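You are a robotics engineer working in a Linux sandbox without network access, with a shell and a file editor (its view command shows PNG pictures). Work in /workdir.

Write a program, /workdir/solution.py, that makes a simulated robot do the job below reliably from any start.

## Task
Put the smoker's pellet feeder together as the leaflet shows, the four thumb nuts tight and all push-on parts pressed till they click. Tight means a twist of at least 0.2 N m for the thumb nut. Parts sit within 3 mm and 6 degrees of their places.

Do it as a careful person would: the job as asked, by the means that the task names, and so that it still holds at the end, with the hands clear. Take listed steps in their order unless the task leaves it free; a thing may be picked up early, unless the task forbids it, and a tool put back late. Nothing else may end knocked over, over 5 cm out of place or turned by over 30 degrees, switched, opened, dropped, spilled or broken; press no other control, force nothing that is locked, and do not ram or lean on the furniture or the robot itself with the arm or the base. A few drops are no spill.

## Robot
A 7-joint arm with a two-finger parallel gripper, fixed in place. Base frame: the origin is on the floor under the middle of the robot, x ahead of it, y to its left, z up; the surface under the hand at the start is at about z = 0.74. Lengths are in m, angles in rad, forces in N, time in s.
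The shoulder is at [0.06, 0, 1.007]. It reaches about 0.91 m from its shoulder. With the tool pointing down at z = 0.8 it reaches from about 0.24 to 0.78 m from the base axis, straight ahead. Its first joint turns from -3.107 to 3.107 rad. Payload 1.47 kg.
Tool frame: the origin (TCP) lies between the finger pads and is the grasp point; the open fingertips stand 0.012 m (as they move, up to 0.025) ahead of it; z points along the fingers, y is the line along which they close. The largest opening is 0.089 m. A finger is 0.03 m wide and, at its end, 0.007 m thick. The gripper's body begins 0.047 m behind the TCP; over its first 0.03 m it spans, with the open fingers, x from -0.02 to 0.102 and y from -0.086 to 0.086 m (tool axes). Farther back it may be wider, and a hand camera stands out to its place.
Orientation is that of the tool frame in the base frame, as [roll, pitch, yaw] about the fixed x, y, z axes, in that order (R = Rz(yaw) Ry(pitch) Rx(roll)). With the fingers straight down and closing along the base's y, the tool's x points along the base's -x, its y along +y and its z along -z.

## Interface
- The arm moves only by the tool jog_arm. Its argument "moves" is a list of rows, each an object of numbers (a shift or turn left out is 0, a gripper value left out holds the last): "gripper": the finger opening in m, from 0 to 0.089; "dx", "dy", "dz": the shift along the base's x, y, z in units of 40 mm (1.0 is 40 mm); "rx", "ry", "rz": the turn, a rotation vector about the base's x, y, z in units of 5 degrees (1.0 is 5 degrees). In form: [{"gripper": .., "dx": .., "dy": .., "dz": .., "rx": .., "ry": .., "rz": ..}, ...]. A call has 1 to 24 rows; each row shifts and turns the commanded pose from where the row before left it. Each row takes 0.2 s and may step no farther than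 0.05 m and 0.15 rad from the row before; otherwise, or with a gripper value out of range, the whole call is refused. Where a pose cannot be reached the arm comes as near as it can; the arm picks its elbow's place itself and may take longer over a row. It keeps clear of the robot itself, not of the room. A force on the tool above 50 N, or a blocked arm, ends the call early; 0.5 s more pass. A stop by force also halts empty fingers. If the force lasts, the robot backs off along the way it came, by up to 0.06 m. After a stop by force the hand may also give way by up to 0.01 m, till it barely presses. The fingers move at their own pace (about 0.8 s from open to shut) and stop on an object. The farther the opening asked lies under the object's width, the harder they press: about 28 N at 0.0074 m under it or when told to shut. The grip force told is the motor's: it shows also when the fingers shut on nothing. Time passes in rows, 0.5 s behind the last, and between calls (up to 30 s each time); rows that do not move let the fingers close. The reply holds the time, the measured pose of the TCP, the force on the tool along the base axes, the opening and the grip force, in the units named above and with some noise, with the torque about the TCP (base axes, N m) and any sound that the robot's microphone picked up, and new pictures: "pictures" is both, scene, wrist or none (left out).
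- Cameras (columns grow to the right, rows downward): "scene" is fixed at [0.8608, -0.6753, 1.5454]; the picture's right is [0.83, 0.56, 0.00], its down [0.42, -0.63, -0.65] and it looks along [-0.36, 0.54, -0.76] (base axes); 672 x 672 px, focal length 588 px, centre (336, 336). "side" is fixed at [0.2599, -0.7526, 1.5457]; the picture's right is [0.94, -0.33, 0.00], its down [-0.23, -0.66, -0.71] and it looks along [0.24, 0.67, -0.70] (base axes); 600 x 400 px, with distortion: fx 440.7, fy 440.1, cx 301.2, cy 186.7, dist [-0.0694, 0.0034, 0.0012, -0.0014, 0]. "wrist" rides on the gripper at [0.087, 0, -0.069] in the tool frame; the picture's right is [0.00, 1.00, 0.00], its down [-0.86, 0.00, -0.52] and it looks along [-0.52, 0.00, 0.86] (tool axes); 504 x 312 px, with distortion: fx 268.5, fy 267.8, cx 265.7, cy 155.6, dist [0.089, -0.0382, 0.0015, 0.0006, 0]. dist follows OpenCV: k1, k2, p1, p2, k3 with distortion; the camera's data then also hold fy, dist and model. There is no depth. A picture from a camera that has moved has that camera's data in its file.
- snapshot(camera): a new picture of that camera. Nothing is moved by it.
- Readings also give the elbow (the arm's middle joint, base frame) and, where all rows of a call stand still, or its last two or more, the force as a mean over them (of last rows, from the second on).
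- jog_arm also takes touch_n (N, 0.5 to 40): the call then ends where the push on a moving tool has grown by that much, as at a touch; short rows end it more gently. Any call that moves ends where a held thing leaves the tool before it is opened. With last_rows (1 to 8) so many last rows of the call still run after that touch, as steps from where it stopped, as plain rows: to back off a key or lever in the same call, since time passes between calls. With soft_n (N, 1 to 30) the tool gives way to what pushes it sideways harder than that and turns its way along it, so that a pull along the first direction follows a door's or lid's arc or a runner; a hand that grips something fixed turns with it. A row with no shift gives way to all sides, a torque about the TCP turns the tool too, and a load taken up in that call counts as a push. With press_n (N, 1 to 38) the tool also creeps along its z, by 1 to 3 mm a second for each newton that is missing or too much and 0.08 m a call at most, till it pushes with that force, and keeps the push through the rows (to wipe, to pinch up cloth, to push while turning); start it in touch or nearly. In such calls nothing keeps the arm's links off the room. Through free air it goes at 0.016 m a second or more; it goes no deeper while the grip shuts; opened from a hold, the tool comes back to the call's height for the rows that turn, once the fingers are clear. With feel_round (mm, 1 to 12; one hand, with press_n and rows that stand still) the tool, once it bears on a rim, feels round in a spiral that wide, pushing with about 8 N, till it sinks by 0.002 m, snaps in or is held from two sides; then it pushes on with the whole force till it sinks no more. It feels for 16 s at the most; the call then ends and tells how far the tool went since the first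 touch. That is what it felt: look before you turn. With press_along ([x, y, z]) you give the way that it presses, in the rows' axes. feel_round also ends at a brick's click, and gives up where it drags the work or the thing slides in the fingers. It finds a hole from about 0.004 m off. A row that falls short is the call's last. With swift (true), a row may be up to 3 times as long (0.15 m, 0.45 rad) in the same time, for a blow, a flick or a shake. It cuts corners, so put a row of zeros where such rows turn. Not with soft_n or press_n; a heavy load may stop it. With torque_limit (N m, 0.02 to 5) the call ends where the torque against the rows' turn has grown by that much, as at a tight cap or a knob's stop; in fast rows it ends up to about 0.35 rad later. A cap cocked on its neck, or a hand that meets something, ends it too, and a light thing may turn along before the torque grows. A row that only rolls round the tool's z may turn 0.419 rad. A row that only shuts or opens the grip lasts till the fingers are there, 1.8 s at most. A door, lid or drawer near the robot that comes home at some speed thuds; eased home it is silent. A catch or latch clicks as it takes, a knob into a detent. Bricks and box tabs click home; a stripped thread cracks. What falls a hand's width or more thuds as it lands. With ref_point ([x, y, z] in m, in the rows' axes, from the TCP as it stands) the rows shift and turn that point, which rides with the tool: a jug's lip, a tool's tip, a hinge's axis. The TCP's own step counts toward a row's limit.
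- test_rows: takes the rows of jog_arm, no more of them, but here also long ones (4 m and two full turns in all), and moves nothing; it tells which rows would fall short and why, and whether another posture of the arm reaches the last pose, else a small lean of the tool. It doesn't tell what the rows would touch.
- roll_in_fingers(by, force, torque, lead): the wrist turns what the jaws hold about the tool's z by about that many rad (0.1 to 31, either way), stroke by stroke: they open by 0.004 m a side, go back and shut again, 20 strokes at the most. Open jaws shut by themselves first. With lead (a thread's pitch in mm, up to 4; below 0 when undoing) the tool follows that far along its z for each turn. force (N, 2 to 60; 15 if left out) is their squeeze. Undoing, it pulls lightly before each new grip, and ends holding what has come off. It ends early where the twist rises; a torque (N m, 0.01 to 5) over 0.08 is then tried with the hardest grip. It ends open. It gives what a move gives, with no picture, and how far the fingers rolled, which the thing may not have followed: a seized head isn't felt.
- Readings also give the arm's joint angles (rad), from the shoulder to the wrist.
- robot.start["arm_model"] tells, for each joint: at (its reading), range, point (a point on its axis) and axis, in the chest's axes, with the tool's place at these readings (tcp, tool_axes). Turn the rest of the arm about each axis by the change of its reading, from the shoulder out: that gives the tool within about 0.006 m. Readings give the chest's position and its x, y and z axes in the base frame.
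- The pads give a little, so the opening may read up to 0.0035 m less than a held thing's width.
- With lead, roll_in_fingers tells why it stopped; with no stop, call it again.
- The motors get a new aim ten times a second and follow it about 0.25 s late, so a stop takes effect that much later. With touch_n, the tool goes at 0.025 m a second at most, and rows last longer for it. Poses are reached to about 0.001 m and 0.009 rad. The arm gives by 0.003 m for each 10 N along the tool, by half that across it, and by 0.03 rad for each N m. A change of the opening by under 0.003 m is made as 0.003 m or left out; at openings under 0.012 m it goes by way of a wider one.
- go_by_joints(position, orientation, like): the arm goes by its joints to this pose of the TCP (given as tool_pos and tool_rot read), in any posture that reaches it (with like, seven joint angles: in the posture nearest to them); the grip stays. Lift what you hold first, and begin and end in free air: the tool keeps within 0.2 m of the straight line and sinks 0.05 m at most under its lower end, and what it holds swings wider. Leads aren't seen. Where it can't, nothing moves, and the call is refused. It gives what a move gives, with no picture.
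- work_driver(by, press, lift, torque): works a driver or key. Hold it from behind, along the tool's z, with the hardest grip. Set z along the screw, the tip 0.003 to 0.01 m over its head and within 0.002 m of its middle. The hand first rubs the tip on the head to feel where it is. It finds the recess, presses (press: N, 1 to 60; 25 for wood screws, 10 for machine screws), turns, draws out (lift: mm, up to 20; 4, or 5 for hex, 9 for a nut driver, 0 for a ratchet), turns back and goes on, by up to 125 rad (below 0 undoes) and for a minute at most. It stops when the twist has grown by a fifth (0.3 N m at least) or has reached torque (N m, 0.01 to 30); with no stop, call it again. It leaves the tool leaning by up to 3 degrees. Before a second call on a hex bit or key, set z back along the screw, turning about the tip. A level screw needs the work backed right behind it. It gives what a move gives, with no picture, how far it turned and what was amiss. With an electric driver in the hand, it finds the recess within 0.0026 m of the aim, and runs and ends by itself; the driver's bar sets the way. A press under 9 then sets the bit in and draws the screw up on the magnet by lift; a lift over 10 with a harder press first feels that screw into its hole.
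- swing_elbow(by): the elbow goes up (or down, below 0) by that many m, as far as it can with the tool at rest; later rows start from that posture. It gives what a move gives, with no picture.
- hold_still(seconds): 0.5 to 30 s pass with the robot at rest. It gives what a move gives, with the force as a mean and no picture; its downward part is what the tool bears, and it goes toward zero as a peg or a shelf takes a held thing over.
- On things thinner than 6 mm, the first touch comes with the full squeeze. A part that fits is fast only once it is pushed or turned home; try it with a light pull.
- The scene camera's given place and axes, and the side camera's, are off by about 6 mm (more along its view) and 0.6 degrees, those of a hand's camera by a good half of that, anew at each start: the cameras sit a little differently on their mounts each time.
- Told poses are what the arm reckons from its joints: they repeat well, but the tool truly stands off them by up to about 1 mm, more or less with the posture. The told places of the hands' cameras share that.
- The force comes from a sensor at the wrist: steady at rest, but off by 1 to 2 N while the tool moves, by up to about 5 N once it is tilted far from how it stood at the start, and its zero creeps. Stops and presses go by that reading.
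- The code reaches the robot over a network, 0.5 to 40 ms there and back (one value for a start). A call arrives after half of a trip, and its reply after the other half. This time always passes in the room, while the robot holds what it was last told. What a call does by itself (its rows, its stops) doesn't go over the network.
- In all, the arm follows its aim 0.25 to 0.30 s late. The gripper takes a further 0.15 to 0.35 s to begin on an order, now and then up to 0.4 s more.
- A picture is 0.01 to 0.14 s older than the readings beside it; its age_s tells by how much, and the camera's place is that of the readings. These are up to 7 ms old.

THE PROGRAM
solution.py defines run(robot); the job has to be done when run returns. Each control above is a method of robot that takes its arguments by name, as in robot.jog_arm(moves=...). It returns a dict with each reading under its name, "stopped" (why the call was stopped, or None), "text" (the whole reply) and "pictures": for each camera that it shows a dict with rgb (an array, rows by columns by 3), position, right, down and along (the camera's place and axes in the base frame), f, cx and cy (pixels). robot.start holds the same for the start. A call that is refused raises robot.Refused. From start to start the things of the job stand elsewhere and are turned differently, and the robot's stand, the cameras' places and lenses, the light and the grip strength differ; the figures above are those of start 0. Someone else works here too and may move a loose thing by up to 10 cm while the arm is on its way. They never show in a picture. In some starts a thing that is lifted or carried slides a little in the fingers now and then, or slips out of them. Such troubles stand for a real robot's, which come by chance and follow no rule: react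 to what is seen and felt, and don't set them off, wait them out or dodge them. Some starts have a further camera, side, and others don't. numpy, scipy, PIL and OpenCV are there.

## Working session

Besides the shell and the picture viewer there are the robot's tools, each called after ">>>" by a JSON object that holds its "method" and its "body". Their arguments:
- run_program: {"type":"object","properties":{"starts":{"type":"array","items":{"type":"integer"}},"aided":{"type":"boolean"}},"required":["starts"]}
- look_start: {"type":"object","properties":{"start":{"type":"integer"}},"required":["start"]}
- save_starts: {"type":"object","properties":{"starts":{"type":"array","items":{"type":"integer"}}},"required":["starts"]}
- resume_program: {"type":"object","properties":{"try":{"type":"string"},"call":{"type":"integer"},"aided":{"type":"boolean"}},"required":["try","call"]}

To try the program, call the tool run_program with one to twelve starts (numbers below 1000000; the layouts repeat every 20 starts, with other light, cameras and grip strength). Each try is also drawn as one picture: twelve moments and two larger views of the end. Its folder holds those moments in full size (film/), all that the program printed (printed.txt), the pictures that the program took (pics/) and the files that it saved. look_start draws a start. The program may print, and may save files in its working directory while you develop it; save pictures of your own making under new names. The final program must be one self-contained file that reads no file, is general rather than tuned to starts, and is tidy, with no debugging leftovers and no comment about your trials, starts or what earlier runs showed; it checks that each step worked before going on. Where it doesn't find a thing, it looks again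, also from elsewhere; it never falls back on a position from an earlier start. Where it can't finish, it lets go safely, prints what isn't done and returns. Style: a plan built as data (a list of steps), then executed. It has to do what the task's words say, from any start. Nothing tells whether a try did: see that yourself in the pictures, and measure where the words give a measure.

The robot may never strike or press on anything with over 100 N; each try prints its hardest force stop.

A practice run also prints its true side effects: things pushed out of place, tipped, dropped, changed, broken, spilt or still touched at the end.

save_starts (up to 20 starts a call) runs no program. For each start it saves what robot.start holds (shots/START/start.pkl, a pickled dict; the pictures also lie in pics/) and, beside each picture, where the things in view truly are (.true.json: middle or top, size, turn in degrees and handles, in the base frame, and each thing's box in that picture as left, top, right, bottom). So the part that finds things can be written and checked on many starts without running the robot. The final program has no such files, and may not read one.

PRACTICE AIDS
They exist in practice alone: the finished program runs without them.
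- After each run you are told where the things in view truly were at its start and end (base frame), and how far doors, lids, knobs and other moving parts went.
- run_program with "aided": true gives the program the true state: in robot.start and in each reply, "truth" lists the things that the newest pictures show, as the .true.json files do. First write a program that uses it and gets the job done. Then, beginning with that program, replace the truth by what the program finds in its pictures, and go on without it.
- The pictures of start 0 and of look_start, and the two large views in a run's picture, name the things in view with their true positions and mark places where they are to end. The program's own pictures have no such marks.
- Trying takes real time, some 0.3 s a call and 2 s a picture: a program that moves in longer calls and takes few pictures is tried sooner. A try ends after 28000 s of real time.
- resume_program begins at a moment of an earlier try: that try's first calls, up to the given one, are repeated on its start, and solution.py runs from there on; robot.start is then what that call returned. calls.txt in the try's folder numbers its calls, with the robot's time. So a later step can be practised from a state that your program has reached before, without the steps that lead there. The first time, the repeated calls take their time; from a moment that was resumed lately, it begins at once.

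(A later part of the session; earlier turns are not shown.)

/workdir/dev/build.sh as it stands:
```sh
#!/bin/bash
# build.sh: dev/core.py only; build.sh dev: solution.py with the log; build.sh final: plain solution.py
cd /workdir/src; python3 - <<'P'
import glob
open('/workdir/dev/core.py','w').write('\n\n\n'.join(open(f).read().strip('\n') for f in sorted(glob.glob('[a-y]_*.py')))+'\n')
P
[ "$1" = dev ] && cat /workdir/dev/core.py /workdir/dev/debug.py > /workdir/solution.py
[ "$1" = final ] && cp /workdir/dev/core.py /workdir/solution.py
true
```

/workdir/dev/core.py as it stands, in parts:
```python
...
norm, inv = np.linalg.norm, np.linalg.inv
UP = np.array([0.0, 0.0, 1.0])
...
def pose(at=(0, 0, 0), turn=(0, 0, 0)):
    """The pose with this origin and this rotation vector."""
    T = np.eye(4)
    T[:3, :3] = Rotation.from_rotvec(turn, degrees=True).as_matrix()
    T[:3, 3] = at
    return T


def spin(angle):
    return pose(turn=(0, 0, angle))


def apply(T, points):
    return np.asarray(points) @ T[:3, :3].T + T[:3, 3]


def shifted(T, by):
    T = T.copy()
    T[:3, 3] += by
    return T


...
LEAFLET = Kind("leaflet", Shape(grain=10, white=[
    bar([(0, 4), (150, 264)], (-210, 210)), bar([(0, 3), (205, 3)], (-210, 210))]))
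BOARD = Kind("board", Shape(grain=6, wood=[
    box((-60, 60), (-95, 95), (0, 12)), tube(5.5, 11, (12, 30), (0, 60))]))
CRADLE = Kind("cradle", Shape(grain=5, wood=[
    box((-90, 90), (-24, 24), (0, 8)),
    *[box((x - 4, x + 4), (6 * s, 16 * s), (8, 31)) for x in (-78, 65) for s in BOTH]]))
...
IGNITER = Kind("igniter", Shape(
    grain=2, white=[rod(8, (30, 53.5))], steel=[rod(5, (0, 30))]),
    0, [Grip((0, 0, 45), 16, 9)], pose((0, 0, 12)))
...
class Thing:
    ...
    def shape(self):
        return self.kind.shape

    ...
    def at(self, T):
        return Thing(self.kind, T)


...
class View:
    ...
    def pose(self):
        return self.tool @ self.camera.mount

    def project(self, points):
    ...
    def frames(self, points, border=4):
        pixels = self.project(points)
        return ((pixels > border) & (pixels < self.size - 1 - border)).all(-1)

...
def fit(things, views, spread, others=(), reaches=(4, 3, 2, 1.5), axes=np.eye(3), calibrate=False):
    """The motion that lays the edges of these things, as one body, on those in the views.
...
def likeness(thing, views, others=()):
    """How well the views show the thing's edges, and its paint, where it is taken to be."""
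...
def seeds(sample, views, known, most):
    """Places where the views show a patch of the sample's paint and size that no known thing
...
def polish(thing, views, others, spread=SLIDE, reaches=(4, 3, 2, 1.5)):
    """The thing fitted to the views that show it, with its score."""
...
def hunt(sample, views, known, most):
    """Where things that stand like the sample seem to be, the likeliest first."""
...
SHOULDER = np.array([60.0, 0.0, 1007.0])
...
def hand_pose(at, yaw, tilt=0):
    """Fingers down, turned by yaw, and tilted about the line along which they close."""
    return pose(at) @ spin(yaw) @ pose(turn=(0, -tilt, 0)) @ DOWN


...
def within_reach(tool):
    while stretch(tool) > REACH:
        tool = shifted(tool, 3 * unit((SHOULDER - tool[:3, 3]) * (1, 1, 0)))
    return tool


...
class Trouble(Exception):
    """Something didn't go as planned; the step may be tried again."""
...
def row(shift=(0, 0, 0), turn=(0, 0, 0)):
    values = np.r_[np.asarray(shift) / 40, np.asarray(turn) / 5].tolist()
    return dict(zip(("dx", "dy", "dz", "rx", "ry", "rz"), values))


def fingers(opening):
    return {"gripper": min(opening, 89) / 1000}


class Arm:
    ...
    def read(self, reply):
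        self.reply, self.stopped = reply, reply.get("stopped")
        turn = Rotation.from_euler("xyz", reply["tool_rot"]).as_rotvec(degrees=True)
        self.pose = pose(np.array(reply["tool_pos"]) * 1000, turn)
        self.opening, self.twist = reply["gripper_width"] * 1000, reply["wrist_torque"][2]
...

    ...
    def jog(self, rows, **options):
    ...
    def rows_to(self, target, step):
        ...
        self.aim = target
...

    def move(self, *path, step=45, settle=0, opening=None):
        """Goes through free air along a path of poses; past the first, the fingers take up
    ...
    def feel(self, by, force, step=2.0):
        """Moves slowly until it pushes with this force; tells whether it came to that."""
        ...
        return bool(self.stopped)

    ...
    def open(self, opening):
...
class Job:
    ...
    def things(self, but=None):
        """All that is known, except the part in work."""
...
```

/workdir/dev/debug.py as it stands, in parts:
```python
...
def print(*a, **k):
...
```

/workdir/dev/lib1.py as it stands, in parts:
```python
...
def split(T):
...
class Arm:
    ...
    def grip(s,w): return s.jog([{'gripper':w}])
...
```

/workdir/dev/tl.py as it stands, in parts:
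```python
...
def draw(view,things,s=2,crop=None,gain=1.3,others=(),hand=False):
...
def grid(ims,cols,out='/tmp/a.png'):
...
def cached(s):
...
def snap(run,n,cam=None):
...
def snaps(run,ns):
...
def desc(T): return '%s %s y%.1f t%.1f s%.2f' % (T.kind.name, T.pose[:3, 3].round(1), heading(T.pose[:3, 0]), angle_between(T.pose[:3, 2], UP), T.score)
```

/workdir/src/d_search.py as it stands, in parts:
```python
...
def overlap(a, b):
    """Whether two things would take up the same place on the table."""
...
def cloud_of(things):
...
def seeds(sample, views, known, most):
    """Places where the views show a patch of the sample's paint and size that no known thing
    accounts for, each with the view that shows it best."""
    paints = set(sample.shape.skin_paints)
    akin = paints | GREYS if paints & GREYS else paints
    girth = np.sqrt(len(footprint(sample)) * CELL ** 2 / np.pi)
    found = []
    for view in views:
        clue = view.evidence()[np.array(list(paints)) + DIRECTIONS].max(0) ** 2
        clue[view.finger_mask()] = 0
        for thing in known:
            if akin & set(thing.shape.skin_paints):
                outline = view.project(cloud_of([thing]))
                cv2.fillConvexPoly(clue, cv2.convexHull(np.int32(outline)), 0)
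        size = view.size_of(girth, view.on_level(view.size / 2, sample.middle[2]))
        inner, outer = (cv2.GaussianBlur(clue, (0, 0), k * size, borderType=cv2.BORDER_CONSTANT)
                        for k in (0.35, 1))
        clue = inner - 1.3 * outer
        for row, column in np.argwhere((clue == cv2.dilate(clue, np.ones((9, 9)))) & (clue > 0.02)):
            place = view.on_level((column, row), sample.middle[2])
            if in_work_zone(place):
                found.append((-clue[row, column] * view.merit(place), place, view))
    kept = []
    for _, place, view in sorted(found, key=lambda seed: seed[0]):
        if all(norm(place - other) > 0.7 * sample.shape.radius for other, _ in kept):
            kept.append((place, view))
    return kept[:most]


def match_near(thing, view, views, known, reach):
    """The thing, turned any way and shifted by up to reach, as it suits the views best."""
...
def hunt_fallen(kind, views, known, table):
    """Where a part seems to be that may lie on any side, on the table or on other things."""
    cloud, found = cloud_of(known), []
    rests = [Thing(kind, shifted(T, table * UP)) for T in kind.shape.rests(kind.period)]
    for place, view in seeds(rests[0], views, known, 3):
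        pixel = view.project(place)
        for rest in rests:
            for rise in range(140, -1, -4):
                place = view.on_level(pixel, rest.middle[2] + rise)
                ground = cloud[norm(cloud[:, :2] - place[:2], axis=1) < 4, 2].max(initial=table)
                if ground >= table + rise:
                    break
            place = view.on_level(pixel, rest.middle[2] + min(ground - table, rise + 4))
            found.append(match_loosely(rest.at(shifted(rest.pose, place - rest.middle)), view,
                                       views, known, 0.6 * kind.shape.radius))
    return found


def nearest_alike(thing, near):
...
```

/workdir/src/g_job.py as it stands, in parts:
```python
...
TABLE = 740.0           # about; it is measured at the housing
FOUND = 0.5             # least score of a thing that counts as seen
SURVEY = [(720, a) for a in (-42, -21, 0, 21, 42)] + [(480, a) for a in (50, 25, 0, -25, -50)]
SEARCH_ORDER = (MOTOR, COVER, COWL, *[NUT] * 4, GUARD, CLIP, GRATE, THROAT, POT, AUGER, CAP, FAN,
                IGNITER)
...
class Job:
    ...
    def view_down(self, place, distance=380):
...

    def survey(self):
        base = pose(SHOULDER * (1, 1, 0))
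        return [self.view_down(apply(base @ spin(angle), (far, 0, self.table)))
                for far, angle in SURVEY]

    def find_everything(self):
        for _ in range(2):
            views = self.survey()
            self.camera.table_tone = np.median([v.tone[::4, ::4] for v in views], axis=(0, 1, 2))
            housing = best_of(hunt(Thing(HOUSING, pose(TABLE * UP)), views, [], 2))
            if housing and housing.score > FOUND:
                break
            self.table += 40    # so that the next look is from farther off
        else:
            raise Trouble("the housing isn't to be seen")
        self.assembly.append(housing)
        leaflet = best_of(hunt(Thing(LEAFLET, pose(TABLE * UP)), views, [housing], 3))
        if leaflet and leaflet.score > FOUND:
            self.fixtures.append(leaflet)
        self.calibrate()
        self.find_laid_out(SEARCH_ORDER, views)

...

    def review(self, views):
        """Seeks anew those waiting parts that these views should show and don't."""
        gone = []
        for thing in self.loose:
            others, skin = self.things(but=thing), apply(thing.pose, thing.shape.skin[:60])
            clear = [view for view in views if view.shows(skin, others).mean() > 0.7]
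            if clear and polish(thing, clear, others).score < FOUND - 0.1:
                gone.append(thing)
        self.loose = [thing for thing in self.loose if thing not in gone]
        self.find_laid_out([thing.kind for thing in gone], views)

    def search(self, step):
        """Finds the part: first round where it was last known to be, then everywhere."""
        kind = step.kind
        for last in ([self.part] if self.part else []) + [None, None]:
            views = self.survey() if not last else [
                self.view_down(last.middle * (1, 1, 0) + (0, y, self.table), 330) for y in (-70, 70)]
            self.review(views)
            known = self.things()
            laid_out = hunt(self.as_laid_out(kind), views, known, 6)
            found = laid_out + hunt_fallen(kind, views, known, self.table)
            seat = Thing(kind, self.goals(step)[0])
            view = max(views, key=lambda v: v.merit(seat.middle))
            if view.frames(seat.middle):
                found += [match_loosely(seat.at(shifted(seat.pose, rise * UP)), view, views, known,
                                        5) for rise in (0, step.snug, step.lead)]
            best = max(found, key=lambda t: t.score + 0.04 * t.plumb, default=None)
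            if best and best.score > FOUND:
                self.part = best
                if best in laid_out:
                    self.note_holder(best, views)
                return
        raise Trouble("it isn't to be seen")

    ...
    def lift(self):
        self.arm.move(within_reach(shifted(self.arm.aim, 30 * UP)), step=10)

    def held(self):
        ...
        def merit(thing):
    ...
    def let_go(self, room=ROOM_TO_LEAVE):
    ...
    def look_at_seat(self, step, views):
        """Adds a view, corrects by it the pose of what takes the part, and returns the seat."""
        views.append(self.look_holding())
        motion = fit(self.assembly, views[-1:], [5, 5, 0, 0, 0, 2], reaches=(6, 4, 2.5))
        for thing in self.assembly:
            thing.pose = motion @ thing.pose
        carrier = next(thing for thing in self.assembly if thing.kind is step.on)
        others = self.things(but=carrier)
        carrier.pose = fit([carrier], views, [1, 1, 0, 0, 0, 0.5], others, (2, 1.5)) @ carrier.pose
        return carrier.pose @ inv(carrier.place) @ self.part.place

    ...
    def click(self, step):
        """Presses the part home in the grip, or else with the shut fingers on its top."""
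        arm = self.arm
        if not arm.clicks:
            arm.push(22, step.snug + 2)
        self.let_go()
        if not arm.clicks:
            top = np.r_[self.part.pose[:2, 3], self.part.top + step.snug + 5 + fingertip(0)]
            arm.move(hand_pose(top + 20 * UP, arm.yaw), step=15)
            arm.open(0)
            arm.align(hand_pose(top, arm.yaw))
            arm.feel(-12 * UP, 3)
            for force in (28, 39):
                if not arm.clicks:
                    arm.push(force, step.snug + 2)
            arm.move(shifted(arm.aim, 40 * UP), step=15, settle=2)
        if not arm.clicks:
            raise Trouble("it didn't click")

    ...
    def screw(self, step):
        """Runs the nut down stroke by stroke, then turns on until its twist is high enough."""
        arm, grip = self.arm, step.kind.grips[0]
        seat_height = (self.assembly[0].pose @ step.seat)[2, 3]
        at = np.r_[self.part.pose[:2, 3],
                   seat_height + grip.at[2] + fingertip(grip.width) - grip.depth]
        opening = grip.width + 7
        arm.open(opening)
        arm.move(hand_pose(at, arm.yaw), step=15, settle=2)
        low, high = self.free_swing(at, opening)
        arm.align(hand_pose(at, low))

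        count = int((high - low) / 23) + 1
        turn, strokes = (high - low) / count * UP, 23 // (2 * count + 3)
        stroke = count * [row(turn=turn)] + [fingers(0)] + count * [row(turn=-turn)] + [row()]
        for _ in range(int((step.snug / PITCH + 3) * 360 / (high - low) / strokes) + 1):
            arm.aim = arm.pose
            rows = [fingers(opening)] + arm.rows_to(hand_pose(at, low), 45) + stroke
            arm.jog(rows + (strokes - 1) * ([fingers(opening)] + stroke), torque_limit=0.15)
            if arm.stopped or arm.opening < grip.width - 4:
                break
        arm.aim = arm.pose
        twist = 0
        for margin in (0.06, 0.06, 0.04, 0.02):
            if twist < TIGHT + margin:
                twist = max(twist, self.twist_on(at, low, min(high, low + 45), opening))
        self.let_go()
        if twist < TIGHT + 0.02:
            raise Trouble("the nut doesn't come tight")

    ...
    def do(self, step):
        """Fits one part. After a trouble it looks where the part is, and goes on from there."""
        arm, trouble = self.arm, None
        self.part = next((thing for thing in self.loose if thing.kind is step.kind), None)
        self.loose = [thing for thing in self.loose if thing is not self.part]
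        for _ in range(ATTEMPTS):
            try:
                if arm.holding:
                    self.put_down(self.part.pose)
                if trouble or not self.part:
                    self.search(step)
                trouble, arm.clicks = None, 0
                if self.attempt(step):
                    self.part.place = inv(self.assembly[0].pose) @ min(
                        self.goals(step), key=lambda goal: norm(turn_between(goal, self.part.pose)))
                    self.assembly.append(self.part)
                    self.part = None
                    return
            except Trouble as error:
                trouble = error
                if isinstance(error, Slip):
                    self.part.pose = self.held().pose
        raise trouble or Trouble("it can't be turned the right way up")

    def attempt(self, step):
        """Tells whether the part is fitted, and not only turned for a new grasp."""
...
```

```bash
cd /workdir; grep -n "STEP\|TROUBLE\|swing\|TWIST\|SEARCH\|SLIDE" runs/019_start9/log.txt | cut -c1-110 | tr '\n' ';' | sed 's/  */ /g'; echo; for k in $(grep -n "swing" runs/019_start9/log.txt | cut -d: -f1 | sed -n '1p;3p'); do W=110 dev/lg 019_start9 $k $((k+18)); done
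```

```text
54:STEP fire pot cpu 118 t 76.6;98:STEP igniter cpu 120 t 142.6;137:STEP burn grate cpu 122 t 176.5;177:STEP auger cpu 124 t 209.2;217:STEP bearing cap cpu 128 t 239.5;260:STEP trough cover cpu 130 t 269.6;301:STEP thumb nut cpu 133 t 302.2;335: swing [109.48 289.48];367: TWIST 0.02;388: TWIST 0.03;409: TWIST 0.02;432: TWIST 0.03;436:TROUBLE the nut doesn't come tight;443: SEARCH -> thumb nut [533.2 57.1 814.6] y-13.0 t1.1 s0.84;465: swing [ 90.52 270.52];496: TWIST 0.04;519: TWIST 0.02;542: TWIST 0.04;565: TWIST 0.03;569:TROUBLE the nut doesn't come tight;575: SEARCH -> thumb nut [533. 57.4 812.2] y11.0 t0.7 s0.84;598: swing [105.99 285.99];613: TWIST 0.36;621:STEP thumb nut cpu 151 t 670.1;655: swing [102.6 282.6];686: TWIST 0.02;707: TWIST 0.03;728: TWIST 0.03;748: TWIST 0.03;752:TROUBLE the nut doesn't come tight;760: SEARCH -> thumb nut [604.8 56.8 815.6] y4.7 t1.0 s0.84;782: swing [ 90.57 270.57];813: TWIST 0.02;834: TWIST 0.03;857: TWIST 0.04;879: TWIST 0.02;883:TROUBLE the nut doesn't come tight;892: SEARCH -> thumb nut [605.9 57.3 811.6] y-83.0 t1.7 s0.84;914: swing [ 90.29 270.29];926: TWIST 0.28;934:STEP gear motor cpu 167 t 1029.6;973:STEP thumb nut cpu 170 t 1059.4;1018: swing [-11.33 30.67];1060: TWIST 0.37;1068:STEP thumb nut cpu 172 t 1288.9;1102: swing [153.81 205.81];1166: TWIST 0.05;1192: TWIST 0.04;1215: TWIST 0.02;1235: TWIST 0.03;1239:TROUBLE the nut doesn't come tight;1246: SEARCH -> thumb nut [ 626.5 -130.7 758.1] y-83.8 t1.4 s0.81;1269: swing [149.49 207.49];1300: TWIST 0.27;1308:STEP coupling clip cpu 183 t 1831.9;1360:STEP cooling fan cpu 186 t 1876.8;1410:STEP fan cowl cpu 189 t 1917.8;1449:STEP feed throat cpu 193 t 1950.8;1489:STEP finger guard cpu 198 t 1984.5;
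 swing [109.48 289.48]
 #189 332.8 [533. 57. 863.5] y109.0 l0.4 F [0.9,-0.2,-0.1] Mz 0.0 w32.8 g0 
 #190 333.9 [533.5 56.1 862.6] y109.1 l0.4 F [0.5,-0.4,-0.2] Mz -0.01 w32.8 g0 
 #191 335.1 [533.2 57.2 862.5] y109.1 l0.4 F [0.4,-0.1,-0.4] Mz 0.0 w32.8 g0 
 #192 340.6 [533.5 57.2 863. ] y109.4 l0.4 F [-0.1,2.6,0.0] Mz 0.0 w25.7 g28 
 #193 346.2 [533.4 57.3 862.9] y109.4 l0.2 F [-0.5,1.8,0.0] Mz 0.03 w25.7 g28 
 #194 352.1 [533.2 57.8 863.2] y109.7 l0.1 F [-0.1,2.4,-0.1] Mz 0.01 w26.0 g28 
 #195 357.9 [532.6 59. 863. ] y109.6 l0.2 F [-1.8,5.1,0.6] Mz 0.0 w26.0 g28 
 #196 364.6 [532.3 60.7 863. ] y110.0 l0.5 F [-6.2,10.9,2.5] Mz 0.0 w25.7 g28 
 #197 370.0 [529.4 49.1 863.3] y240.3 l1.0 F [0.2,0.4,-0.3] Mz -0.03 w25.7 g28 S14: the torque grew by the amo
 open 33
 #198 371.1 [530.6 49.6 863.2] y240.3 l1.0 F [0.7,-0.1,-0.2] Mz 0.0 w32.5 g0 
 #199 374.3 [534.7 57. 863.3] y154.7 l0.2 F [0.9,0.2,0.0] Mz -0.01 w32.5 g0 
 #200 375.5 [534. 56.5 863.2] y154.7 l0.2 F [0.8,0.1,-0.2] Mz -0.01 w32.5 g0 
 #201 376.6 [534. 56.5 863.2] y154.7 l0.2 F [0.7,0.1,-0.3] Mz 0.0 w32.5 g0 
 #202 377.8 [533.3 57.3 863.3] y154.7 l0.2 F [0.9,0.0,-0.1] Mz 0.0 w32.5 g0 
 #203 378.9 [533.3 56.9 862.1] y154.7 l0.1 F [1.0,-0.3,-0.2] Mz -0.01 w26.0 g28 
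 #204 379.9 [533.4 56.9 862. ] y151.7 l0.1 F [0.8,-0.3,-0.2] Mz 0.02 w26.0 g28 
 #205 380.8 [533.4 57. 862. ] y148.6 l0.1 F [0.9,-0.2,-0.1] Mz 0.01 w26.0 g28 
 swing [105.99 285.99]
 #411 640.0 [533.3 57.6 862.2] y106.2 l0.4 F [0.7,0.1,-0.6] Mz -0.02 w32.8 g0 
 #412 641.1 [533.9 56.5 863.3] y106.3 l0.4 F [0.8,0.1,-0.5] Mz -0.03 w32.8 g0 
 #413 646.7 [534. 56.5 862.9] y105.7 l0.3 F [0.6,0.3,-0.6] Mz -0.05 w26.0 g28 
 #414 652.6 [533.9 56.8 862.7] y105.9 l0.2 F [2.5,-1.8,-0.7] Mz 0.0 w26.0 g28 
 #415 658.2 [533.8 56.9 863.1] y112.0 l0.1 F [1.2,0.0,0.3] Mz -0.2 w25.7 g28 S20: the torque grew by the amoun
 open 33
 #416 659.4 [533.7 56.9 863.1] y112.5 l0.1 F [0.6,0.0,-0.2] Mz -0.02 w32.8 g0 
 #417 661.3 [533.9 56.5 863.2] y151.3 l0.1 F [0.8,0.1,-0.5] Mz -0.02 w32.8 g0 
 #418 662.7 [534. 56.7 863.2] y151.3 l0.1 F [1.3,1.0,-0.7] Mz -0.01 w25.7 g28 
 #419 663.6 [534. 56.7 863.2] y148.6 l0.1 F [0.8,0.3,-0.5] Mz 0.17 w25.7 g28 
 #420 664.6 [534. 56.7 863.2] y145.8 l0.1 F [1.0,0.2,-0.6] Mz 0.11 w25.7 g28 
 #421 665.5 [533.9 56.8 863.2] y142.9 l0.1 F [0.9,0.1,-0.2] Mz 0.17 w25.7 g28 
 #422 666.5 [533.8 56.9 863.2] y139.9 l0.1 F [0.9,0.3,0.0] Mz 0.24 w25.7 g28 
 #423 667.4 [533.7 57. 863.2] y137.1 l0.1 F [0.7,0.0,-0.3] Mz 0.34 w25.7 g28 
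 TWIST 0.36
 open 35
 #424 668.4 [533.8 56.9 863.2] y136.6 l0.1 F [0.9,0.3,-0.6] Mz -0.01 w34.8 g0 
 #425 670.1 [533.8 56.3 907.8] y136.6 l0.1 F [0.5,0.2,-1.0] Mz -0.02 w34.8 g0 
```

```bash
cd /workdir; grep "found" runs/019_start6/log.txt; n=$(grep -n "STEP igniter" runs/019_start6/log.txt | head -1 | cut -d: -f1); sed -n "$n,$((n+45))p" runs/019_start6/log.txt | grep -v "   #" | cut -c1-120; for k in 4 5 7 8 9 10 11; do grep "found \(igniter\|board\)" runs/019_start$k/log.txt | tr '\n' ' '; echo; done
```

```text
found housing [570.2   0.5 739.6] y-89.7 t0.0 s0.69
found leaflet [787.4  55.3 740. ] y-86.9 t0.0 s0.74
found cradle [713.6   0.1 739.6] y-94.9 t0.0 s0.00
found board [ 772.1 -130.4  739.6] y-39.1 t0.0 s0.18
found gear motor [ 675.8 -251.4  739.6] y-91.8 t0.0 s0.73
found trough cover [700.5 248.8 739.6] y-91.7 t0.0 s0.77
found fan cowl [ 745.3 -351.   739.6] y4.6 t0.0 s0.74
found thumb nut [ 483.1 -395.9  751.6] y2.1 t0.0 s0.81
found thumb nut [ 541.5 -380.9  751.6] y12.9 t0.0 s0.80
found thumb nut [ 497.6 -454.1  751.6] y-7.9 t0.0 s0.76
found thumb nut [ 556.1 -439.9  751.6] y8.1 t0.0 s0.76
found finger guard [534.7 227.3 739.6] y-4.4 t0.0 s0.75
found coupling clip [ 429.5 -131.4  739.6] y85.2 t0.0 s0.71
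found burn grate [525.4 377.5 739.6] y12.6 t0.0 s0.61
found feed throat [614.8 395.2 739.6] y2.4 t0.0 s0.67
found fire pot [437.7 215.  739.6] y3.6 t0.0 s0.71
found auger [713.6   0.1 768.6] y-94.9 t90.0 s0.61
found bearing cap [ 698.4 -138.9  739.6] y114.6 t0.0 s0.76
found cooling fan [ 497.6 -275.   739.6] y13.5 t0.0 s0.71
found igniter [809.6 -71.3 751.6] y2.6 t0.0 s0.55
STEP igniter cpu 116 t 142.2
TROUBLE the hand can't get at it
 search
  look 22 call 58 truth [ 611. -395.  779.] -76.0
  look 23 call 60 truth [ 611. -395.  779.] -76.0
  like fan cowl [ 746.4 -351.5  739.6] y4.4 t0.0 s0.77
  like auger [713.7  -0.2 768.6] y-94.9 t90.0 s0.68
 SEARCH -> igniter [810.1 -75.2 805.1] y-176.1 t180.0 s0.61
TROUBLE the hand can't get at it
 search
  look 24 call 63 truth [ 611. -395.  779.] -76.0
  look 25 call 65 truth [ 611. -395.  779.] -76.0
  like fan cowl [ 745.7 -352.1  739.6] y4.5 t0.0 s0.77
  like auger [713.8  -0.2 768.6] y-94.8 t90.0 s0.66
 SEARCH -> igniter [798.1  -4.2 751.6] y-3.9 t0.0 s0.57
  look 26 call 67 truth [ 611. -395.  779.] -76.0
  like igniter [798.6  -3.5 751.6] y-10.5 t0.0 s0.36
  like igniter [797.9   7.8 751.6] y3.9 t0.0 s0.43
TROUBLE it isn't where it was
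 search
  look 27 call 70 truth [ 611. -395.  779.] -76.0
  look 28 call 72 truth [ 611. -395.  779.] -76.0
  like bearing cap [ 699.2 -138.7  739.6] y115.3 t0.0 s0.78
 SEARCH -> igniter [ 814.2 -122.8  751.6] y-2.6 t0.0 s0.55
TROUBLE the hand can't get at it
 search
  look 29 call 75 truth [ 611. -395.  779.] -76.0
  look 30 call 77 truth [ 611. -395.  779.] -76.0
  like fan cowl [ 746.1 -351.3  739.6] y4.8 t0.0 s0.75
  like auger [713.7  -0.  768.6] y-95.0 t90.0 s0.65
  like bearing cap [ 699.3 -139.1  739.6] y115.7 t0.0 s0.78
 SEARCH -> igniter [797.2 -20.1 751.6] y-0.4 t0.0 s0.56
  look 31 call 79 truth [ 611. -395.  779.] -76.0
  like igniter [796.1 -20.9 751.6] y-1.7 t0.0 s0.46
  like igniter [796.1 -21.2 751.6] y1.8 t0.0 s0.46
found board [ 553.3 -385.3  739.9] y-88.3 t0.0 s0.50 found igniter [ 613.  -383.6  751.9] y-5.6 t0.0 s0.54 
found board [ 508.1 -393.3  740.1] y-88.9 t0.0 s0.48 found igniter [ 567.8 -391.7  752.1] y-7.4 t0.0 s0.65 
found board [ 478.4 -410.2  740.8] y-119.7 t0.0 s0.55 found igniter [ 530.1 -439.4  752.8] y-10.0 t0.0 s0.63 
found board [ 569.7 -412.4  740.3] y-108.7 t0.0 s0.46 found igniter [ 625.9 -430.8  752.3] y2.9 t0.0 s0.67 
found board [ 507.4 -375.5  740.1] y-78.5 t0.0 s0.48 found igniter [ 565.5 -363.3  752.1] y-7.1 t0.0 s0.65 
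found board [ 579.  -401.4  739.9] y-64.6 t0.0 s0.52 found igniter [ 632.8 -375.7  751.9] y-2.9 t0.0 s0.56 
found board [ 560.6 -403.4  740.5] y-79.8 t0.0 s0.45 found igniter [ 619.4 -392.6  752.5] y0.9 t0.0 s0.57 
```

```bash
cd /workdir/dev; cat > t7.py <<'E'
from tl import *
ims=[]
for k in (6,4):
  S=snaps('019_start%d'%k,list(range(1,11))+[16]); V=[s.view for s in S[:10]]; s=S[-1]
  tr=[t for t in cached(k)[2] if t.kind is IGNITER][0]
  known=[t for t in s.things if t.kind not in (IGNITER,BOARD)]
  print(desc(polish(tr,V,known)),[ (i,likeness(tr,[v],known)) for i,v in enumerate(V) if v.frames(tr.middle)])
  print([(p.round(),V.index(v)) for p,v in seeds(tr,V,known,12)])
  for t in hunt(tr,V,known,8): print(desc(t),likeness(t,V,known))
  for i in (0,2): ims.append(draw(V[i],[t for t in s.things if t.kind in (LEAFLET,IGNITER)],1))
  ims+=[draw(V[8],[],1),draw(V[9],[],1)]
grid(ims,2)
E
./r t7.py
```

```text
igniter [ 611.1 -394.7  752.1] y-79.6 t0.0 s0.55 [(0, array([0.66, 0.58])), (1, array([0.55, 0.64])), (9, array([0.38, 0.19]))]
[(array([ 612., -389.,  783.]), 0), (array([ 496., -456.,  783.]), 0), (array([461., 208., 783.]), 5), (array([422., 236., 783.]), 5), (array([453., 237., 783.]), 5), (array([769., 261., 783.]), 3), (array([785.,  34., 783.]), 2), (array([790., -57., 783.]), 2), (array([789., -34., 783.]), 2), (array([771., 219., 783.]), 3), (array([788., -10., 783.]), 2), (array([ 794., -127.,  783.]), 2)]
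igniter [ 611.1 -394.7  752.1] y-56.2 t0.0 s0.54 [0.58 0.48]
igniter [810.  -68.1 752.1] y-84.0 t0.0 s0.52 [0.45 0.67]
igniter [789.9  25.2 752.1] y-83.8 t0.0 s0.46 [0.36 0.78]
igniter [454.2 230.7 752.1] y-76.9 t0.0 s0.43 [0.35 0.63]
igniter [779.8 253.  752.1] y-77.2 t0.0 s0.36 [0.35 0.38]
igniter [ 497.6 -457.7  752.1] y-80.2 t0.0 s0.21 [0.23 0.19]
igniter [ 613.1 -383.6  751.7] y-94.2 t0.0 s0.56 [(0, array([0.65, 0.63])), (1, array([0.4, 0.2])), (9, array([0.51, 0.46]))]
[(array([ 615., -377.,  783.]), 0), (array([886., 161., 783.]), 2), (array([807., 112., 783.]), 2), (array([807.,  82., 783.]), 2), (array([807.,  52., 783.]), 2), (array([959., 200., 783.]), 2), (array([807.,  30., 783.]), 2), (array([484., 241., 783.]), 6), (array([515., 278., 783.]), 6), (array([486., 282., 783.]), 6), (array([807., -22., 783.]), 2), (array([512., 243., 783.]), 6)]
igniter [ 613.2 -383.6  751.7] y-99.7 t0.0 s0.56 [0.6 0.5]
igniter [482.6 247.5 751.7] y-86.0 t0.0 s0.49 [0.41 0.69]
igniter [816.1  72.8 751.7] y-99.7 t0.0 s0.47 [0.35 0.81]
igniter [811.1  46.8 751.7] y-79.8 t0.0 s0.45 [0.39 0.57]
igniter [821.9  95.2 751.7] y-103.5 t0.0 s0.41 [0.34 0.61]
igniter [971.4 194.2 751.7] y-91.8 t0.0 s0.30 [0.25 0.27]
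igniter [877.4 146.5 751.7] y-95.1 t0.0 s0.28 [0.22 0.43]
```

View /tmp/a.png

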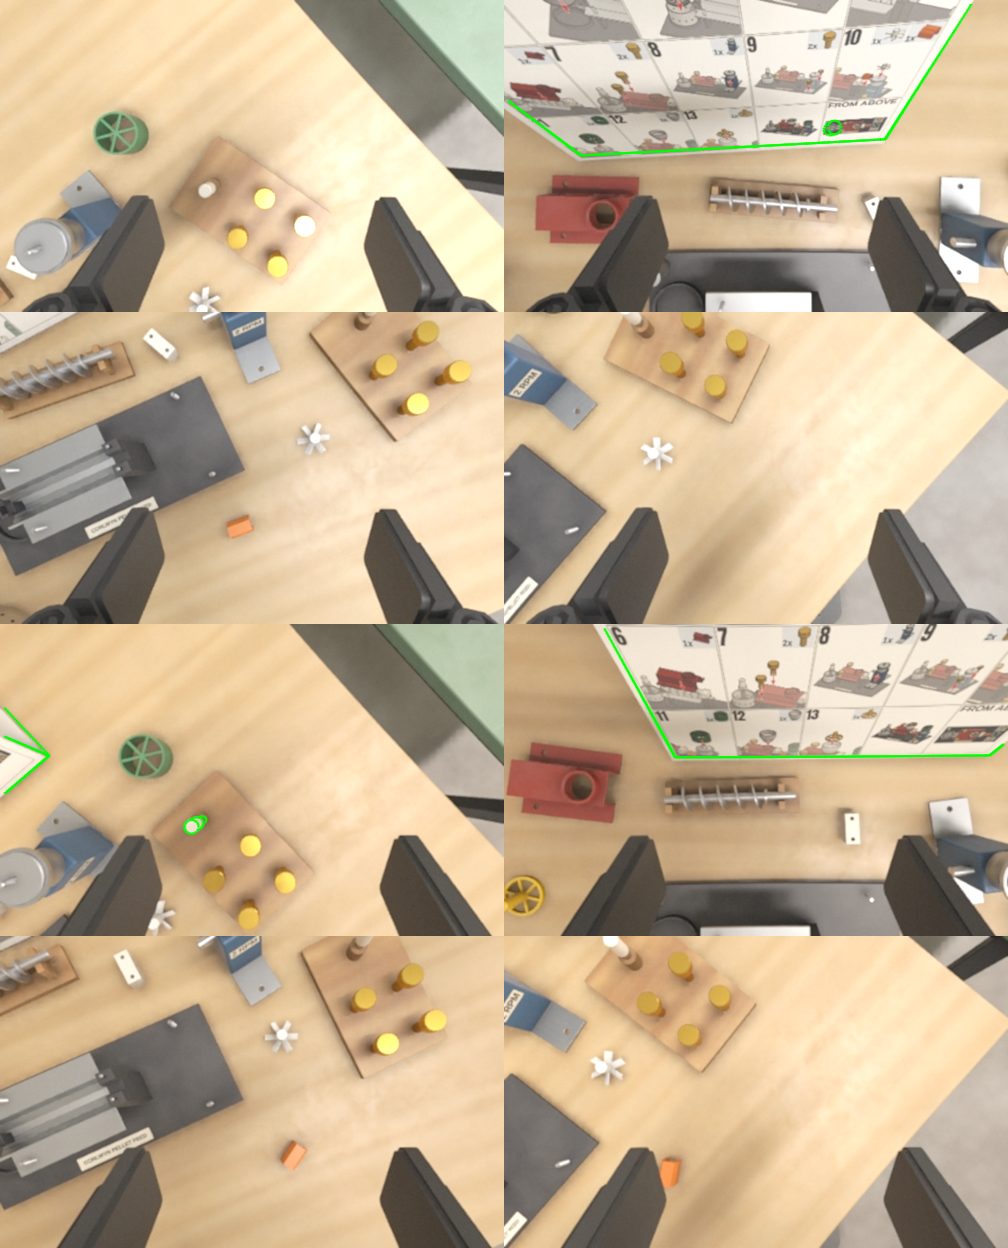

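```bash
cd /workdir; W=140 dev/lg 019_start4 52 100; echo; n=$(grep -n "TROUBLE" runs/019_start5/log.txt | head -1 | cut -d: -f1); sed -n "$((n-6)),$((n+22))p" runs/019_start5/log.txt | grep -v "   #"| cut -c1-130; grep -H SLIDE runs/019*/log.txt | cut -c6-100
```

```text
STEP fire pot cpu 117 t 75.3
 #31 110.7 [505.9 214.5 893.9] y188.3 l0.3 F [-0.4,-0.3,0.0] Mz -0.01 w74.0 g0 
 #32 112.6 [497.2 262.2 894.3] y225.0 l0.1 F [0.1,-0.2,0.1] Mz -0.01 w74.0 g0 
 look 16 call 33 truth [497. 262. 761.] -130.0
 #34 114.1 [497.6 261.5 834.2] y225.0 l0.1 F [0.0,0.0,0.1] Mz -0.01 w74.0 g0 
 look 17 call 35 truth [497. 262. 761.] -130.0
 approach fire pot [497.5 261.7 739.9] y0.8 t0.0 s0.66 cost 6.2 True
 #36 115.5 [498.1 262.1 819.6] y225.0 l0.1 F [0.0,0.0,0.2] Mz 0.0 w74.0 g0 
 #37 116.7 [497.9 262.1 818.7] y225.0 l0.1 F [0.1,0.0,0.2] Mz -0.01 w74.0 g0 
 feel [-0. -0. -35.] 5
 #38 119.0 [497.6 262. 783. ] y225.0 l0.1 F [0.1,-0.1,0.1] Mz -0.01 w74.0 g0 
 #39 119.9 [497.7 262. 783.4] y225.0 l0.1 F [0.0,0.0,0.0] Mz -0.01 w74.0 g0 
 shut
 #40 121.6 [497.6 262. 783.4] y224.7 l0.1 F [0.0,0.0,0.1] Mz 0.0 w59.6 g28 
 look 18 call 41 truth [497. 262. 761.] -130.0
 took fire pot [497.7 262. 740.4] y-0.1 t0.0 s0.66 hold [-0.04 0.02 43. ]
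 #42 123.3 [497.6 262.1 813.6] y224.7 l0.2 F [0.1,0.1,0.0] Mz -0.02 w49.2 g0 S4: the held thing left the tool; the commanded pose is now the
TROUBLE it slipped out of the fingers
 search
 #44 125.7 [463.7 176.5 972.7] y203.8 l30.8 F [-1.0,-0.8,0.3] Mz 0.01 w88.8 g0 
 look 19 call 45 truth [494. 263. 761.] -124.0
 #46 127.7 [468.5 310. 972.7] y217.3 l31.0 F [-1.3,-0.8,0.4] Mz -0.02 w88.8 g0 
 look 20 call 47 truth [494. 263. 761.] -124.0
 SEARCH -> fire pot [494.2 263.2 739.9] y7.9 t0.0 s0.76
 #48 133.9 [494.3 262.5 892.4] y224.9 l0.1 F [0.0,-0.1,0.0] Mz -0.01 w74.0 g0 
 look 21 call 49 truth [494. 263. 761.] -124.0
 #50 135.4 [493. 262.9 832.8] y224.9 l0.1 F [0.1,0.0,0.0] Mz -0.01 w74.0 g0 
 look 22 call 51 truth [494. 263. 761.] -124.0
 approach fire pot [494.1 263.1 739.9] y7.9 t0.0 s0.76 cost 7.8 True
 #52 136.8 [494.1 263. 818. ] y224.1 l0.0 F [0.1,-0.1,-0.1] Mz -0.01 w74.0 g0 
 feel [-0. -0. -35.] 5
 #53 139.1 [493.6 263.2 783.1] y224.1 l0.1 F [-0.2,-0.1,0.0] Mz -0.01 w74.0 g0 
 #54 140.0 [493.6 263.1 783.1] y224.1 l0.0 F [-0.2,-0.1,-0.1] Mz 0.0 w74.0 g0 
 shut
 #55 141.9 [493.7 263.1 783.2] y224.1 l0.0 F [0.0,-0.2,-0.1] Mz -0.01 w58.8 g28 
 look 23 call 56 truth [494. 263. 761.] -124.0
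 took fire pot [494.1 263.4 740.5] y5.5 t0.0 s0.76 hold [0.51 0.07 42.72]
 #57 143.4 [493.7 263. 812.9] y224.1 l0.0 F [0.1,0.0,-2.5] Mz -0.02 w58.8 g28 
 #58 146.0 [569.2 127.9 922.9] y248.6 l0.1 F [0.1,-0.1,-2.5] Mz -0.01 w58.8 g28 
 look 24 call 59 truth [569. 128. 901.] -99.0
 seat [570.04 127.87 748.93] housing [570.4 -0.13 739.93] -89.84

  look 28 call 75 truth [446. 255. 769.] -113.0
  like burn grate [446.  255.  740.1] y22.3 t0.0 s0.67
  look 29 call 77 truth [382. 201. 769.] -113.0
  like burn grate [446.  255.  740.1] y25.4 t0.0 s0.05
  like burn grate [418.7 239.7 740.1] y42.2 t0.0 s0.21
TROUBLE it isn't where it was
 search
  look 30 call 80 truth [382. 201. 769.] -113.0
  look 31 call 82 truth [382. 201. 769.] -113.0
 SEARCH -> burn grate [382.4 200.6 740.1] y21.8 t0.0 s0.67
  look 32 call 84 truth [382. 201. 769.] -113.0
  like burn grate [381.8 201.  740.1] y21.7 t0.0 s0.69
  look 33 call 86 truth [382. 201. 769.] -113.0
  like burn grate [382.3 201.  740.1] y21.7 t0.0 s0.70
 approach burn grate [382.3 201.  740.1] y21.7 t0.0 s0.67 cost 9.0 True
   feel [ -0.  -0. -35.] 5
   shut
  look 34 call 92 truth [382. 201. 769.] -113.0
  like burn grate [381.5 201.  739.2] y22.2 t0.0 s0.70
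```

```bash
cd /workdir; grep -A2 " took" runs/019_start9/log.txt | grep -v "^--" | paste - - - | sed 's/  */ /g' | awk '{print}' | sed 's/took \([a-z ]*\) \[.*#.*#/\1 #/' | cut -c1-110 | uniq | head -24; cd dev; cat > t10.py <<'E'
from tl import *
import re,sys
for run in sys.argv[1:]:
    L=open(f'/workdir/runs/{run}/log.txt').read().split('\n'); out=[]; n=None
    for l in L:
        m=re.match(r'  look (\d+)',l)
        if m: n=int(m.group(1))
        if l.startswith(' seat'):
            s=snap(run,n); v=s.view; v.carried=[s.held]
            mo=fit(s.assembly,[v],[5,5,0,0,0,2],reaches=(6,4,2.5))
            for t in s.assembly: t.pose=mo@t.pose
            h=s.assembly[0]; o=s.things[1:]
            a=likeness(h,[v],o)[0]
            sh=[t.at(shifted(t.pose,(25,18,0))) for t in s.assembly]; mo=fit(sh,[v],[5,5,0,0,0,2],reaches=(6,4,2.5))
            for t in sh: t.pose=mo@t.pose
            out.append('%s %.2f/%.2f'%(s.part.kind.name.split()[-1],a,likeness(sh[0],[v],sh[1:]+s.fixtures+s.loose)[0]))
    print(run,' '.join(out))
E
./r t10.py 019_start9
```

```text
 fire pot #44 126.3 [568.4 124.6 924.4] y256.1 l0.7 F [0.0, 0.1, -2.1] Mz 0.0 w59.2 g28 
 igniter #69 160.8 [624.7 151.1 941.7] y205.4 l0.2 F [0.5, -0.1, -0.3] Mz 0.01 w16.0 g28 
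 burn grate #91 193.2 [568.7 126.4 946.8] y187.6 l0.4 F [0.3, -0.4, -1.5] Mz 0.0 w12.1 g27 
 auger #113 226.5 [569.2 6. 918.3] y269.9 l0.6 F [0.5, -0.2, -1.6] Mz -0.01 w31.3 g28 
 bearing cap #134 254.8 [568.9 -54.1 906.3] y269.9 l0.4 F [0.7, 0.0, -0.4] Mz -0.01 w39.9 g28 
 trough cover #156 286.0 [568.6 17.5 913.2] y270.0 l0.5 F [0.3, 0.0, -1.7] Mz 0.0 w44.9 g28 
 thumb nut #179 320.3 [533.6 57.3 932.1] y200.5 l0.8 F [0.5, -0.6, -1.3] Mz -0.01 w26.0 g28 
 took thumb nut [534.5 56.8 815.4] y-10.3 t1.1 s0.84 hold [-0.16 0.14 52.77]	 open 33	 #294 480.4 [534.1 56.2 
 took thumb nut [533.8 56.7 812.6] y9.3 t0.7 s0.84 hold [ 0.27 0.27 52.26]	 open 33	 #407 635.4 [533.3 56.7 86
 thumb nut #437 686.9 [604.6 57.4 931.5] y192.6 l0.5 F [0.9, 0.6, -1.8] Mz -0.02 w26.0 g28 
 took thumb nut [606.1 56.7 815.9] y11.5 t1.0 s0.84 hold [ 0.89 -0.29 51.89]	 open 33	 #548 847.3 [605.1 56.9 
 took thumb nut [606.2 56.8 811.8] y-80.0 t1.7 s0.84 hold [ 0.26 0.09 52.77]	 open 33	 #658 1008.2 [606.2 56.8
 gear motor #685 1045.2 [ 569.3 -128.3 947.3] y169.1 l0.6 F [1.0, -0.3, -6.2] Mz -0.01 w54.7 g28 
 thumb nut #708 1079.5 [ 511.8 -129.9 867.2] y2.2 l0.0 F [1.5, -0.2, -1.5] Mz -0.01 w25.7 g28 
 thumb nut #777 1306.6 [ 626.9 -127.6 926.8] y172.3 l0.4 F [0.9, 0.0, -1.2] Mz -0.01 w25.7 g28 
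 took thumb nut [ 627.9 -130.6 758.3] y-79.4 t1.4 s0.81 hold [ 0.9 0.62 52.58]	 open 33	 #929 1693.3 [ 626.8 -
 coupling clip #976 1849.6 [568. -81.1 901.8] y90.1 l0.4 F [1.3, -0.6, -1.4] Mz 0.0 w21.9 g28 
 cooling fan #1006 1891.7 [ 568. -128.8 938.4] y174.7 l0.2 F [1.4, -0.5, -1.5] Mz -0.02 w13.9 g28 
 fan cowl #1035 1935.2 [ 568.3 -129.8 952.6] y170.2 l16.6 F [1.1, -0.2, -1.3] Mz 0.0 w55.3 g28 
 feed throat #1056 1969.1 [567.9 -16.7 933. ] y179.2 l1.4 F [1.1, 0.0, -2.2] Mz -0.01 w55.9 g28 
 finger guard #1078 2000.3 [569.4 -16.5 960.3] y186.2 l0.4 F [1.4, -0.1, -1.8] Mz -0.02 w12.8 g28 
019_start9 pot 0.76/0.15 pot 0.59/0.10 igniter 0.79/0.23 igniter 0.81/0.15 grate 0.77/0.37 grate 0.71/0.29 auger 0.82/0.32 auger 0.76/0.22 cap 0.87/0.23 cap 0.91/0.24 cover 0.74/0.31 cover 0.65/0.21 nut 0.72/0.14 nut 0.68/0.21 nut 0.73/0.12 nut 0.66/0.07 motor 0.75/0.25 motor 0.69/0.19 nut 0.67/0.22 nut 0.64/0.15 nut 0.71/0.14 nut 0.71/0.13 clip 0.81/0.40 clip 0.76/0.47 fan 0.78/0.22 fan 0.73/0.18 cowl 0.83/0.24 cowl 0.82/0.24 throat 0.71/0.17 throat 0.70/0.13 guard 0.70/0.20 guard 0.70/0.24
```

```bash
cd /workdir; python3 - <<'E'
p='src/d_search.py'; s=open(p).read()
def rep(a,b):
    global s
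    assert s.count(a)==1,(s.count(a),a); s=s.replace(a,b)
rep("""                outline = view.project(cloud_of([thing]))
                cv2.fillConvexPoly(clue, cv2.convexHull(np.int32(outline)), 0)
""","""                outline = cv2.convexHull(np.int32(view.project(cloud_of([thing]))))
                cv2.fillConvexPoly(clue, outline, 0)
                cv2.polylines(clue, [outline], True, 0, 15 if thing.kind is LEAFLET else 3)
""")
rep("""    kept = []
    for thing in sorted(found, key=lambda t: -t.score):
        if not any(overlap(thing, other) for other in kept):
            kept.append(thing)
    return kept
""","""    kept, others = [], [thing for thing in known if thing.kind not in (BOARD, CRADLE)]
    for thing in sorted(found, key=lambda t: -t.score):
        if not any(overlap(thing, other) for other in kept + others):
            kept.append(thing)
    return kept
""")
rep("""                                       views, known, 0.6 * kind.shape.radius))
    return found
""","""                                       views, known, 0.6 * kind.shape.radius))
    return [thing for thing in found
            if not any(other.kind is LEAFLET and overlap(thing, other) for other in known)]
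""")
open(p,'w').write(s)

p='src/g_job.py'; s=open(p).read()
rep('''    def survey(self):
        base = pose(SHOULDER * (1, 1, 0))
        return [self.view_down(apply(base @ spin(angle), (far, 0, self.table)))
                for far, angle in SURVEY]

    def find_everything(self):
        for _ in range(2):
            views = self.survey()
''','''    def survey(self, aside):
        """Views of the whole table, from places that are turned aside by this angle."""
        base = pose(SHOULDER * (1, 1, 0))
        return [self.view_down(apply(base @ spin(angle + aside), (far, 0, self.table)))
                for far, angle in SURVEY]

    def find_everything(self):
        for aside in (0, 10, -10):
            views = self.survey(aside)
''')
rep("""            self.table += 40    # so that the next look is from farther off
""","")
rep('''    def review(self, views):
        """Seeks anew those waiting parts that these views should show and don't."""
        gone = []
''','''    def move_assembly(self, motion):
        for thing in self.assembly:
            thing.pose = motion @ thing.pose

    def review(self, views):
        """Seeks anew the housing and the waiting parts, if these views should show them and
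        don't."""
        housing, gone = self.assembly[0], []
        view, others = max(views, key=lambda v: v.merit(housing.middle)), self.things(but=housing)
        if view.frames(housing.middle) and likeness(housing, views, others)[0] < IN_PLACE:
            seen = match_near(housing, view, views, self.fixtures + self.loose, 110)
            if seen.score > FOUND - 0.1:
                self.move_assembly(seen.pose @ inv(housing.pose))
''')
rep('''    def search(self, step):
        """Finds the part: first round where it was last known to be, then everywhere."""
        kind = step.kind
        for last in ([self.part] if self.part else []) + [None, None]:
            views = self.survey() if not last else [
                self.view_down(last.middle * (1, 1, 0) + (0, y, self.table), 330) for y in (-70, 70)]
            self.review(views)
''','''    def ways_to_look(self, failures):
        """Sets of views: first round where the part was last known to be, then everywhere."""
        if self.part and failures % 3:
            last = self.part.middle * (1, 1, 0)
            yield [self.view_down(last + (0, y, self.table), 330) for y in (-70, 70)]
        for aside in (0, 10):
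            yield self.survey(aside - failures)

    def search(self, step, failed):
        """Finds the part. Places where attempts have failed count for less."""
        def promise(thing):
            doubts = sum(norm(thing.middle - place) < 15 for place in failed)
            return thing.score + 0.04 * (thing.plumb - doubts)

        kind = step.kind
        for views in self.ways_to_look(len(failed)):
            self.review(views)
''')
rep("""            best = max(found, key=lambda t: t.score + 0.04 * t.plumb, default=None)
            if best and best.score > FOUND:
""","""            best = max((t for t in found if t.score > FOUND), key=promise, default=None)
            if best:
""")
rep('''        self.arm.move(within_reach(shifted(self.arm.aim, 30 * UP)), step=10)
''','''        arm = self.arm
        if arm.feel((within_reach(shifted(arm.aim, 30 * UP)) - arm.aim)[:3, 3], 13, step=5):
            self.let_go()
            raise Trouble("it doesn't come free")
''')
rep('''        motion = fit(self.assembly, views[-1:], [5, 5, 0, 0, 0, 2], reaches=(6, 4, 2.5))
        for thing in self.assembly:
            thing.pose = motion @ thing.pose
''','''        self.move_assembly(fit(self.assembly, views[-1:], [5, 5, 0, 0, 0, 2], reaches=(6, 4, 2.5)))
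        if likeness(self.assembly[0], views[-1:], self.things()[1:])[0] < IN_PLACE:
            raise Trouble("the housing isn't where it was")
''')
rep('''            arm.aim = arm.pose
            rows = [fingers(opening)] + arm.rows_to(hand_pose(at, low), 45) + stroke
            arm.jog(rows + (strokes - 1) * ([fingers(opening)] + stroke), torque_limit=0.15)
            if arm.stopped or arm.opening < grip.width - 4:
                break
        arm.aim = arm.pose
        twist = 0
''','''            arm.jog(strokes * stroke, torque_limit=0.15)
            if arm.opening < grip.width - 4 or norm(arm.pose[:2, 3] - at[:2]) > 3:
                self.let_go()
                raise Trouble("the hand doesn't turn it truly")
            if arm.stopped:
                break
        twist = 0
''')
rep('''        stroke = count * [row(turn=turn)] + [fingers(0)] + count * [row(turn=-turn)] + [row()]
''','''        stroke = [fingers(opening), *count * [row(turn=turn)],
                  fingers(0), *count * [row(turn=-turn)], row()]
''')
rep("turn, strokes = (high - low) / count * UP, 23 // (2 * count + 3)","turn, strokes = (high - low) / count * UP, 24 // (2 * count + 3)")
rep('''        arm, trouble = self.arm, None
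''','''        arm, trouble, failed = self.arm, None, []
''')
rep("self.search(step)","self.search(step, failed)")
rep('''                trouble = error
                if isinstance(error, Slip):
                    self.part.pose = self.held().pose
''','''                trouble = error
                if isinstance(error, Slip):
                    self.part.pose = self.held().pose
                if self.part:
                    failed.append(self.part.middle)
''')
rep('''FOUND = 0.5             # least score of a thing that counts as seen
''','''FOUND = 0.5             # least score of a thing that counts as seen
IN_PLACE = 0.42         # least likeness of the housing's edges where it is taken to be
''')
open(p,'w').write(s)
E
dev/build.sh dev; cd dev; (./r t5.py 019_start6 019_start4 019_start8 8 > /tmp/o1.txt &); ./r t10.py 019_start4 019_start5 019_start7 019_start8 019_start10 019_start11 | sed 's/\/0\.[0-9]*//g; s/[a-z]* 0\././g' | cut -c1-150; sleep 150; cat /tmp/o1.txt
```

```text
019_start4 .77 .54 .76 .77 .72 .70 .83 .74 .84 .85 .68 .64 .66 .52
019_start5 .75 .55 .79 .77 .77 .72 .85 .78 .78 .76 .75 .66 .67 .60 .10 .16 .17 .17
019_start7 .83 .60 .79 .76 .78 .73 .86 .77 .89 .89 .76 .65 .72 .62
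019_start8 .63 .53 .73 .76 .69 .70 .79 .69 .84 .86 .72 .65 .58 .64 .16 .16
019_start10 .82 .62 .80 .77 .81 .73 .78 .77 .88 .91 .78 .72 .70 .65
019_start11 .72 .58 .75 .73 .72 .72 .79 .77 .82 .86 .72 .66 .66 .57
019_start6 16 leaflet 0.81 | cradle 0.00 | board 0.49 | motor 0.73(1) | cover 0.77(1) | cowl 0.74(1) | nut 0.81(2) | nut 0.80(1) | nut 0.76(1) | nut 0.76(2) | guard 0.75(1) | clip 0.71(1) | grate 0.61(1) | throat 0.67(1) | pot 0.71(1) | auger 0.61(1) | cap 0.76(1) | fan 0.71(1) | igniter 0.54(1) 75
019_start4 16 leaflet 0.81 | cradle 0.00 | board 0.50 | motor 0.74(0) | cover 0.79(1) | cowl 0.77(1) | nut 0.82(1) | nut 0.81(1) | nut 0.80(1) | nut 0.79(1) | guard 0.78(1) | clip 0.69(0) | grate 0.61(2) | throat 0.69(1) | pot 0.66(0) | auger 0.63(1) | cap 0.74(1) | fan 0.77(1) | igniter 0.55(1) 88
```

```bash
cd /workdir; sed -i 's/^IN_PLACE = 0.42 /IN_PLACE = 0.38 /' src/g_job.py; dev/build.sh dev; python3 -c "import ast;ast.parse(open('solution.py').read())"; pkill -f t5.py; cat /tmp/o1.txt | tail -2 | cut -c1-330
```

```text
019_start6 16 leaflet 0.81 | cradle 0.00 | board 0.49 | motor 0.73(1) | cover 0.77(1) | cowl 0.74(1) | nut 0.81(2) | nut 0.80(1) | nut 0.76(1) | nut 0.76(2) | guard 0.75(1) | clip 0.71(1) | grate 0.61(1) | throat 0.67(1) | pot 0.71(1) | auger 0.61(1) | cap 0.76(1) | fan 0.71(1) | igniter 0.54(1) 75
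019_start4 16 leaflet 0.81 | cradle 0.00 | board 0.50 | motor 0.74(0) | cover 0.79(1) | cowl 0.77(1) | nut 0.82(1) | nut 0.81(1) | nut 0.80(1) | nut 0.79(1) | guard 0.78(1) | clip 0.69(0) | grate 0.61(2) | throat 0.69(1) | pot 0.66(0) | auger 0.63(1) | cap 0.74(1) | fan 0.77(1) | igniter 0.55(1) 88
```

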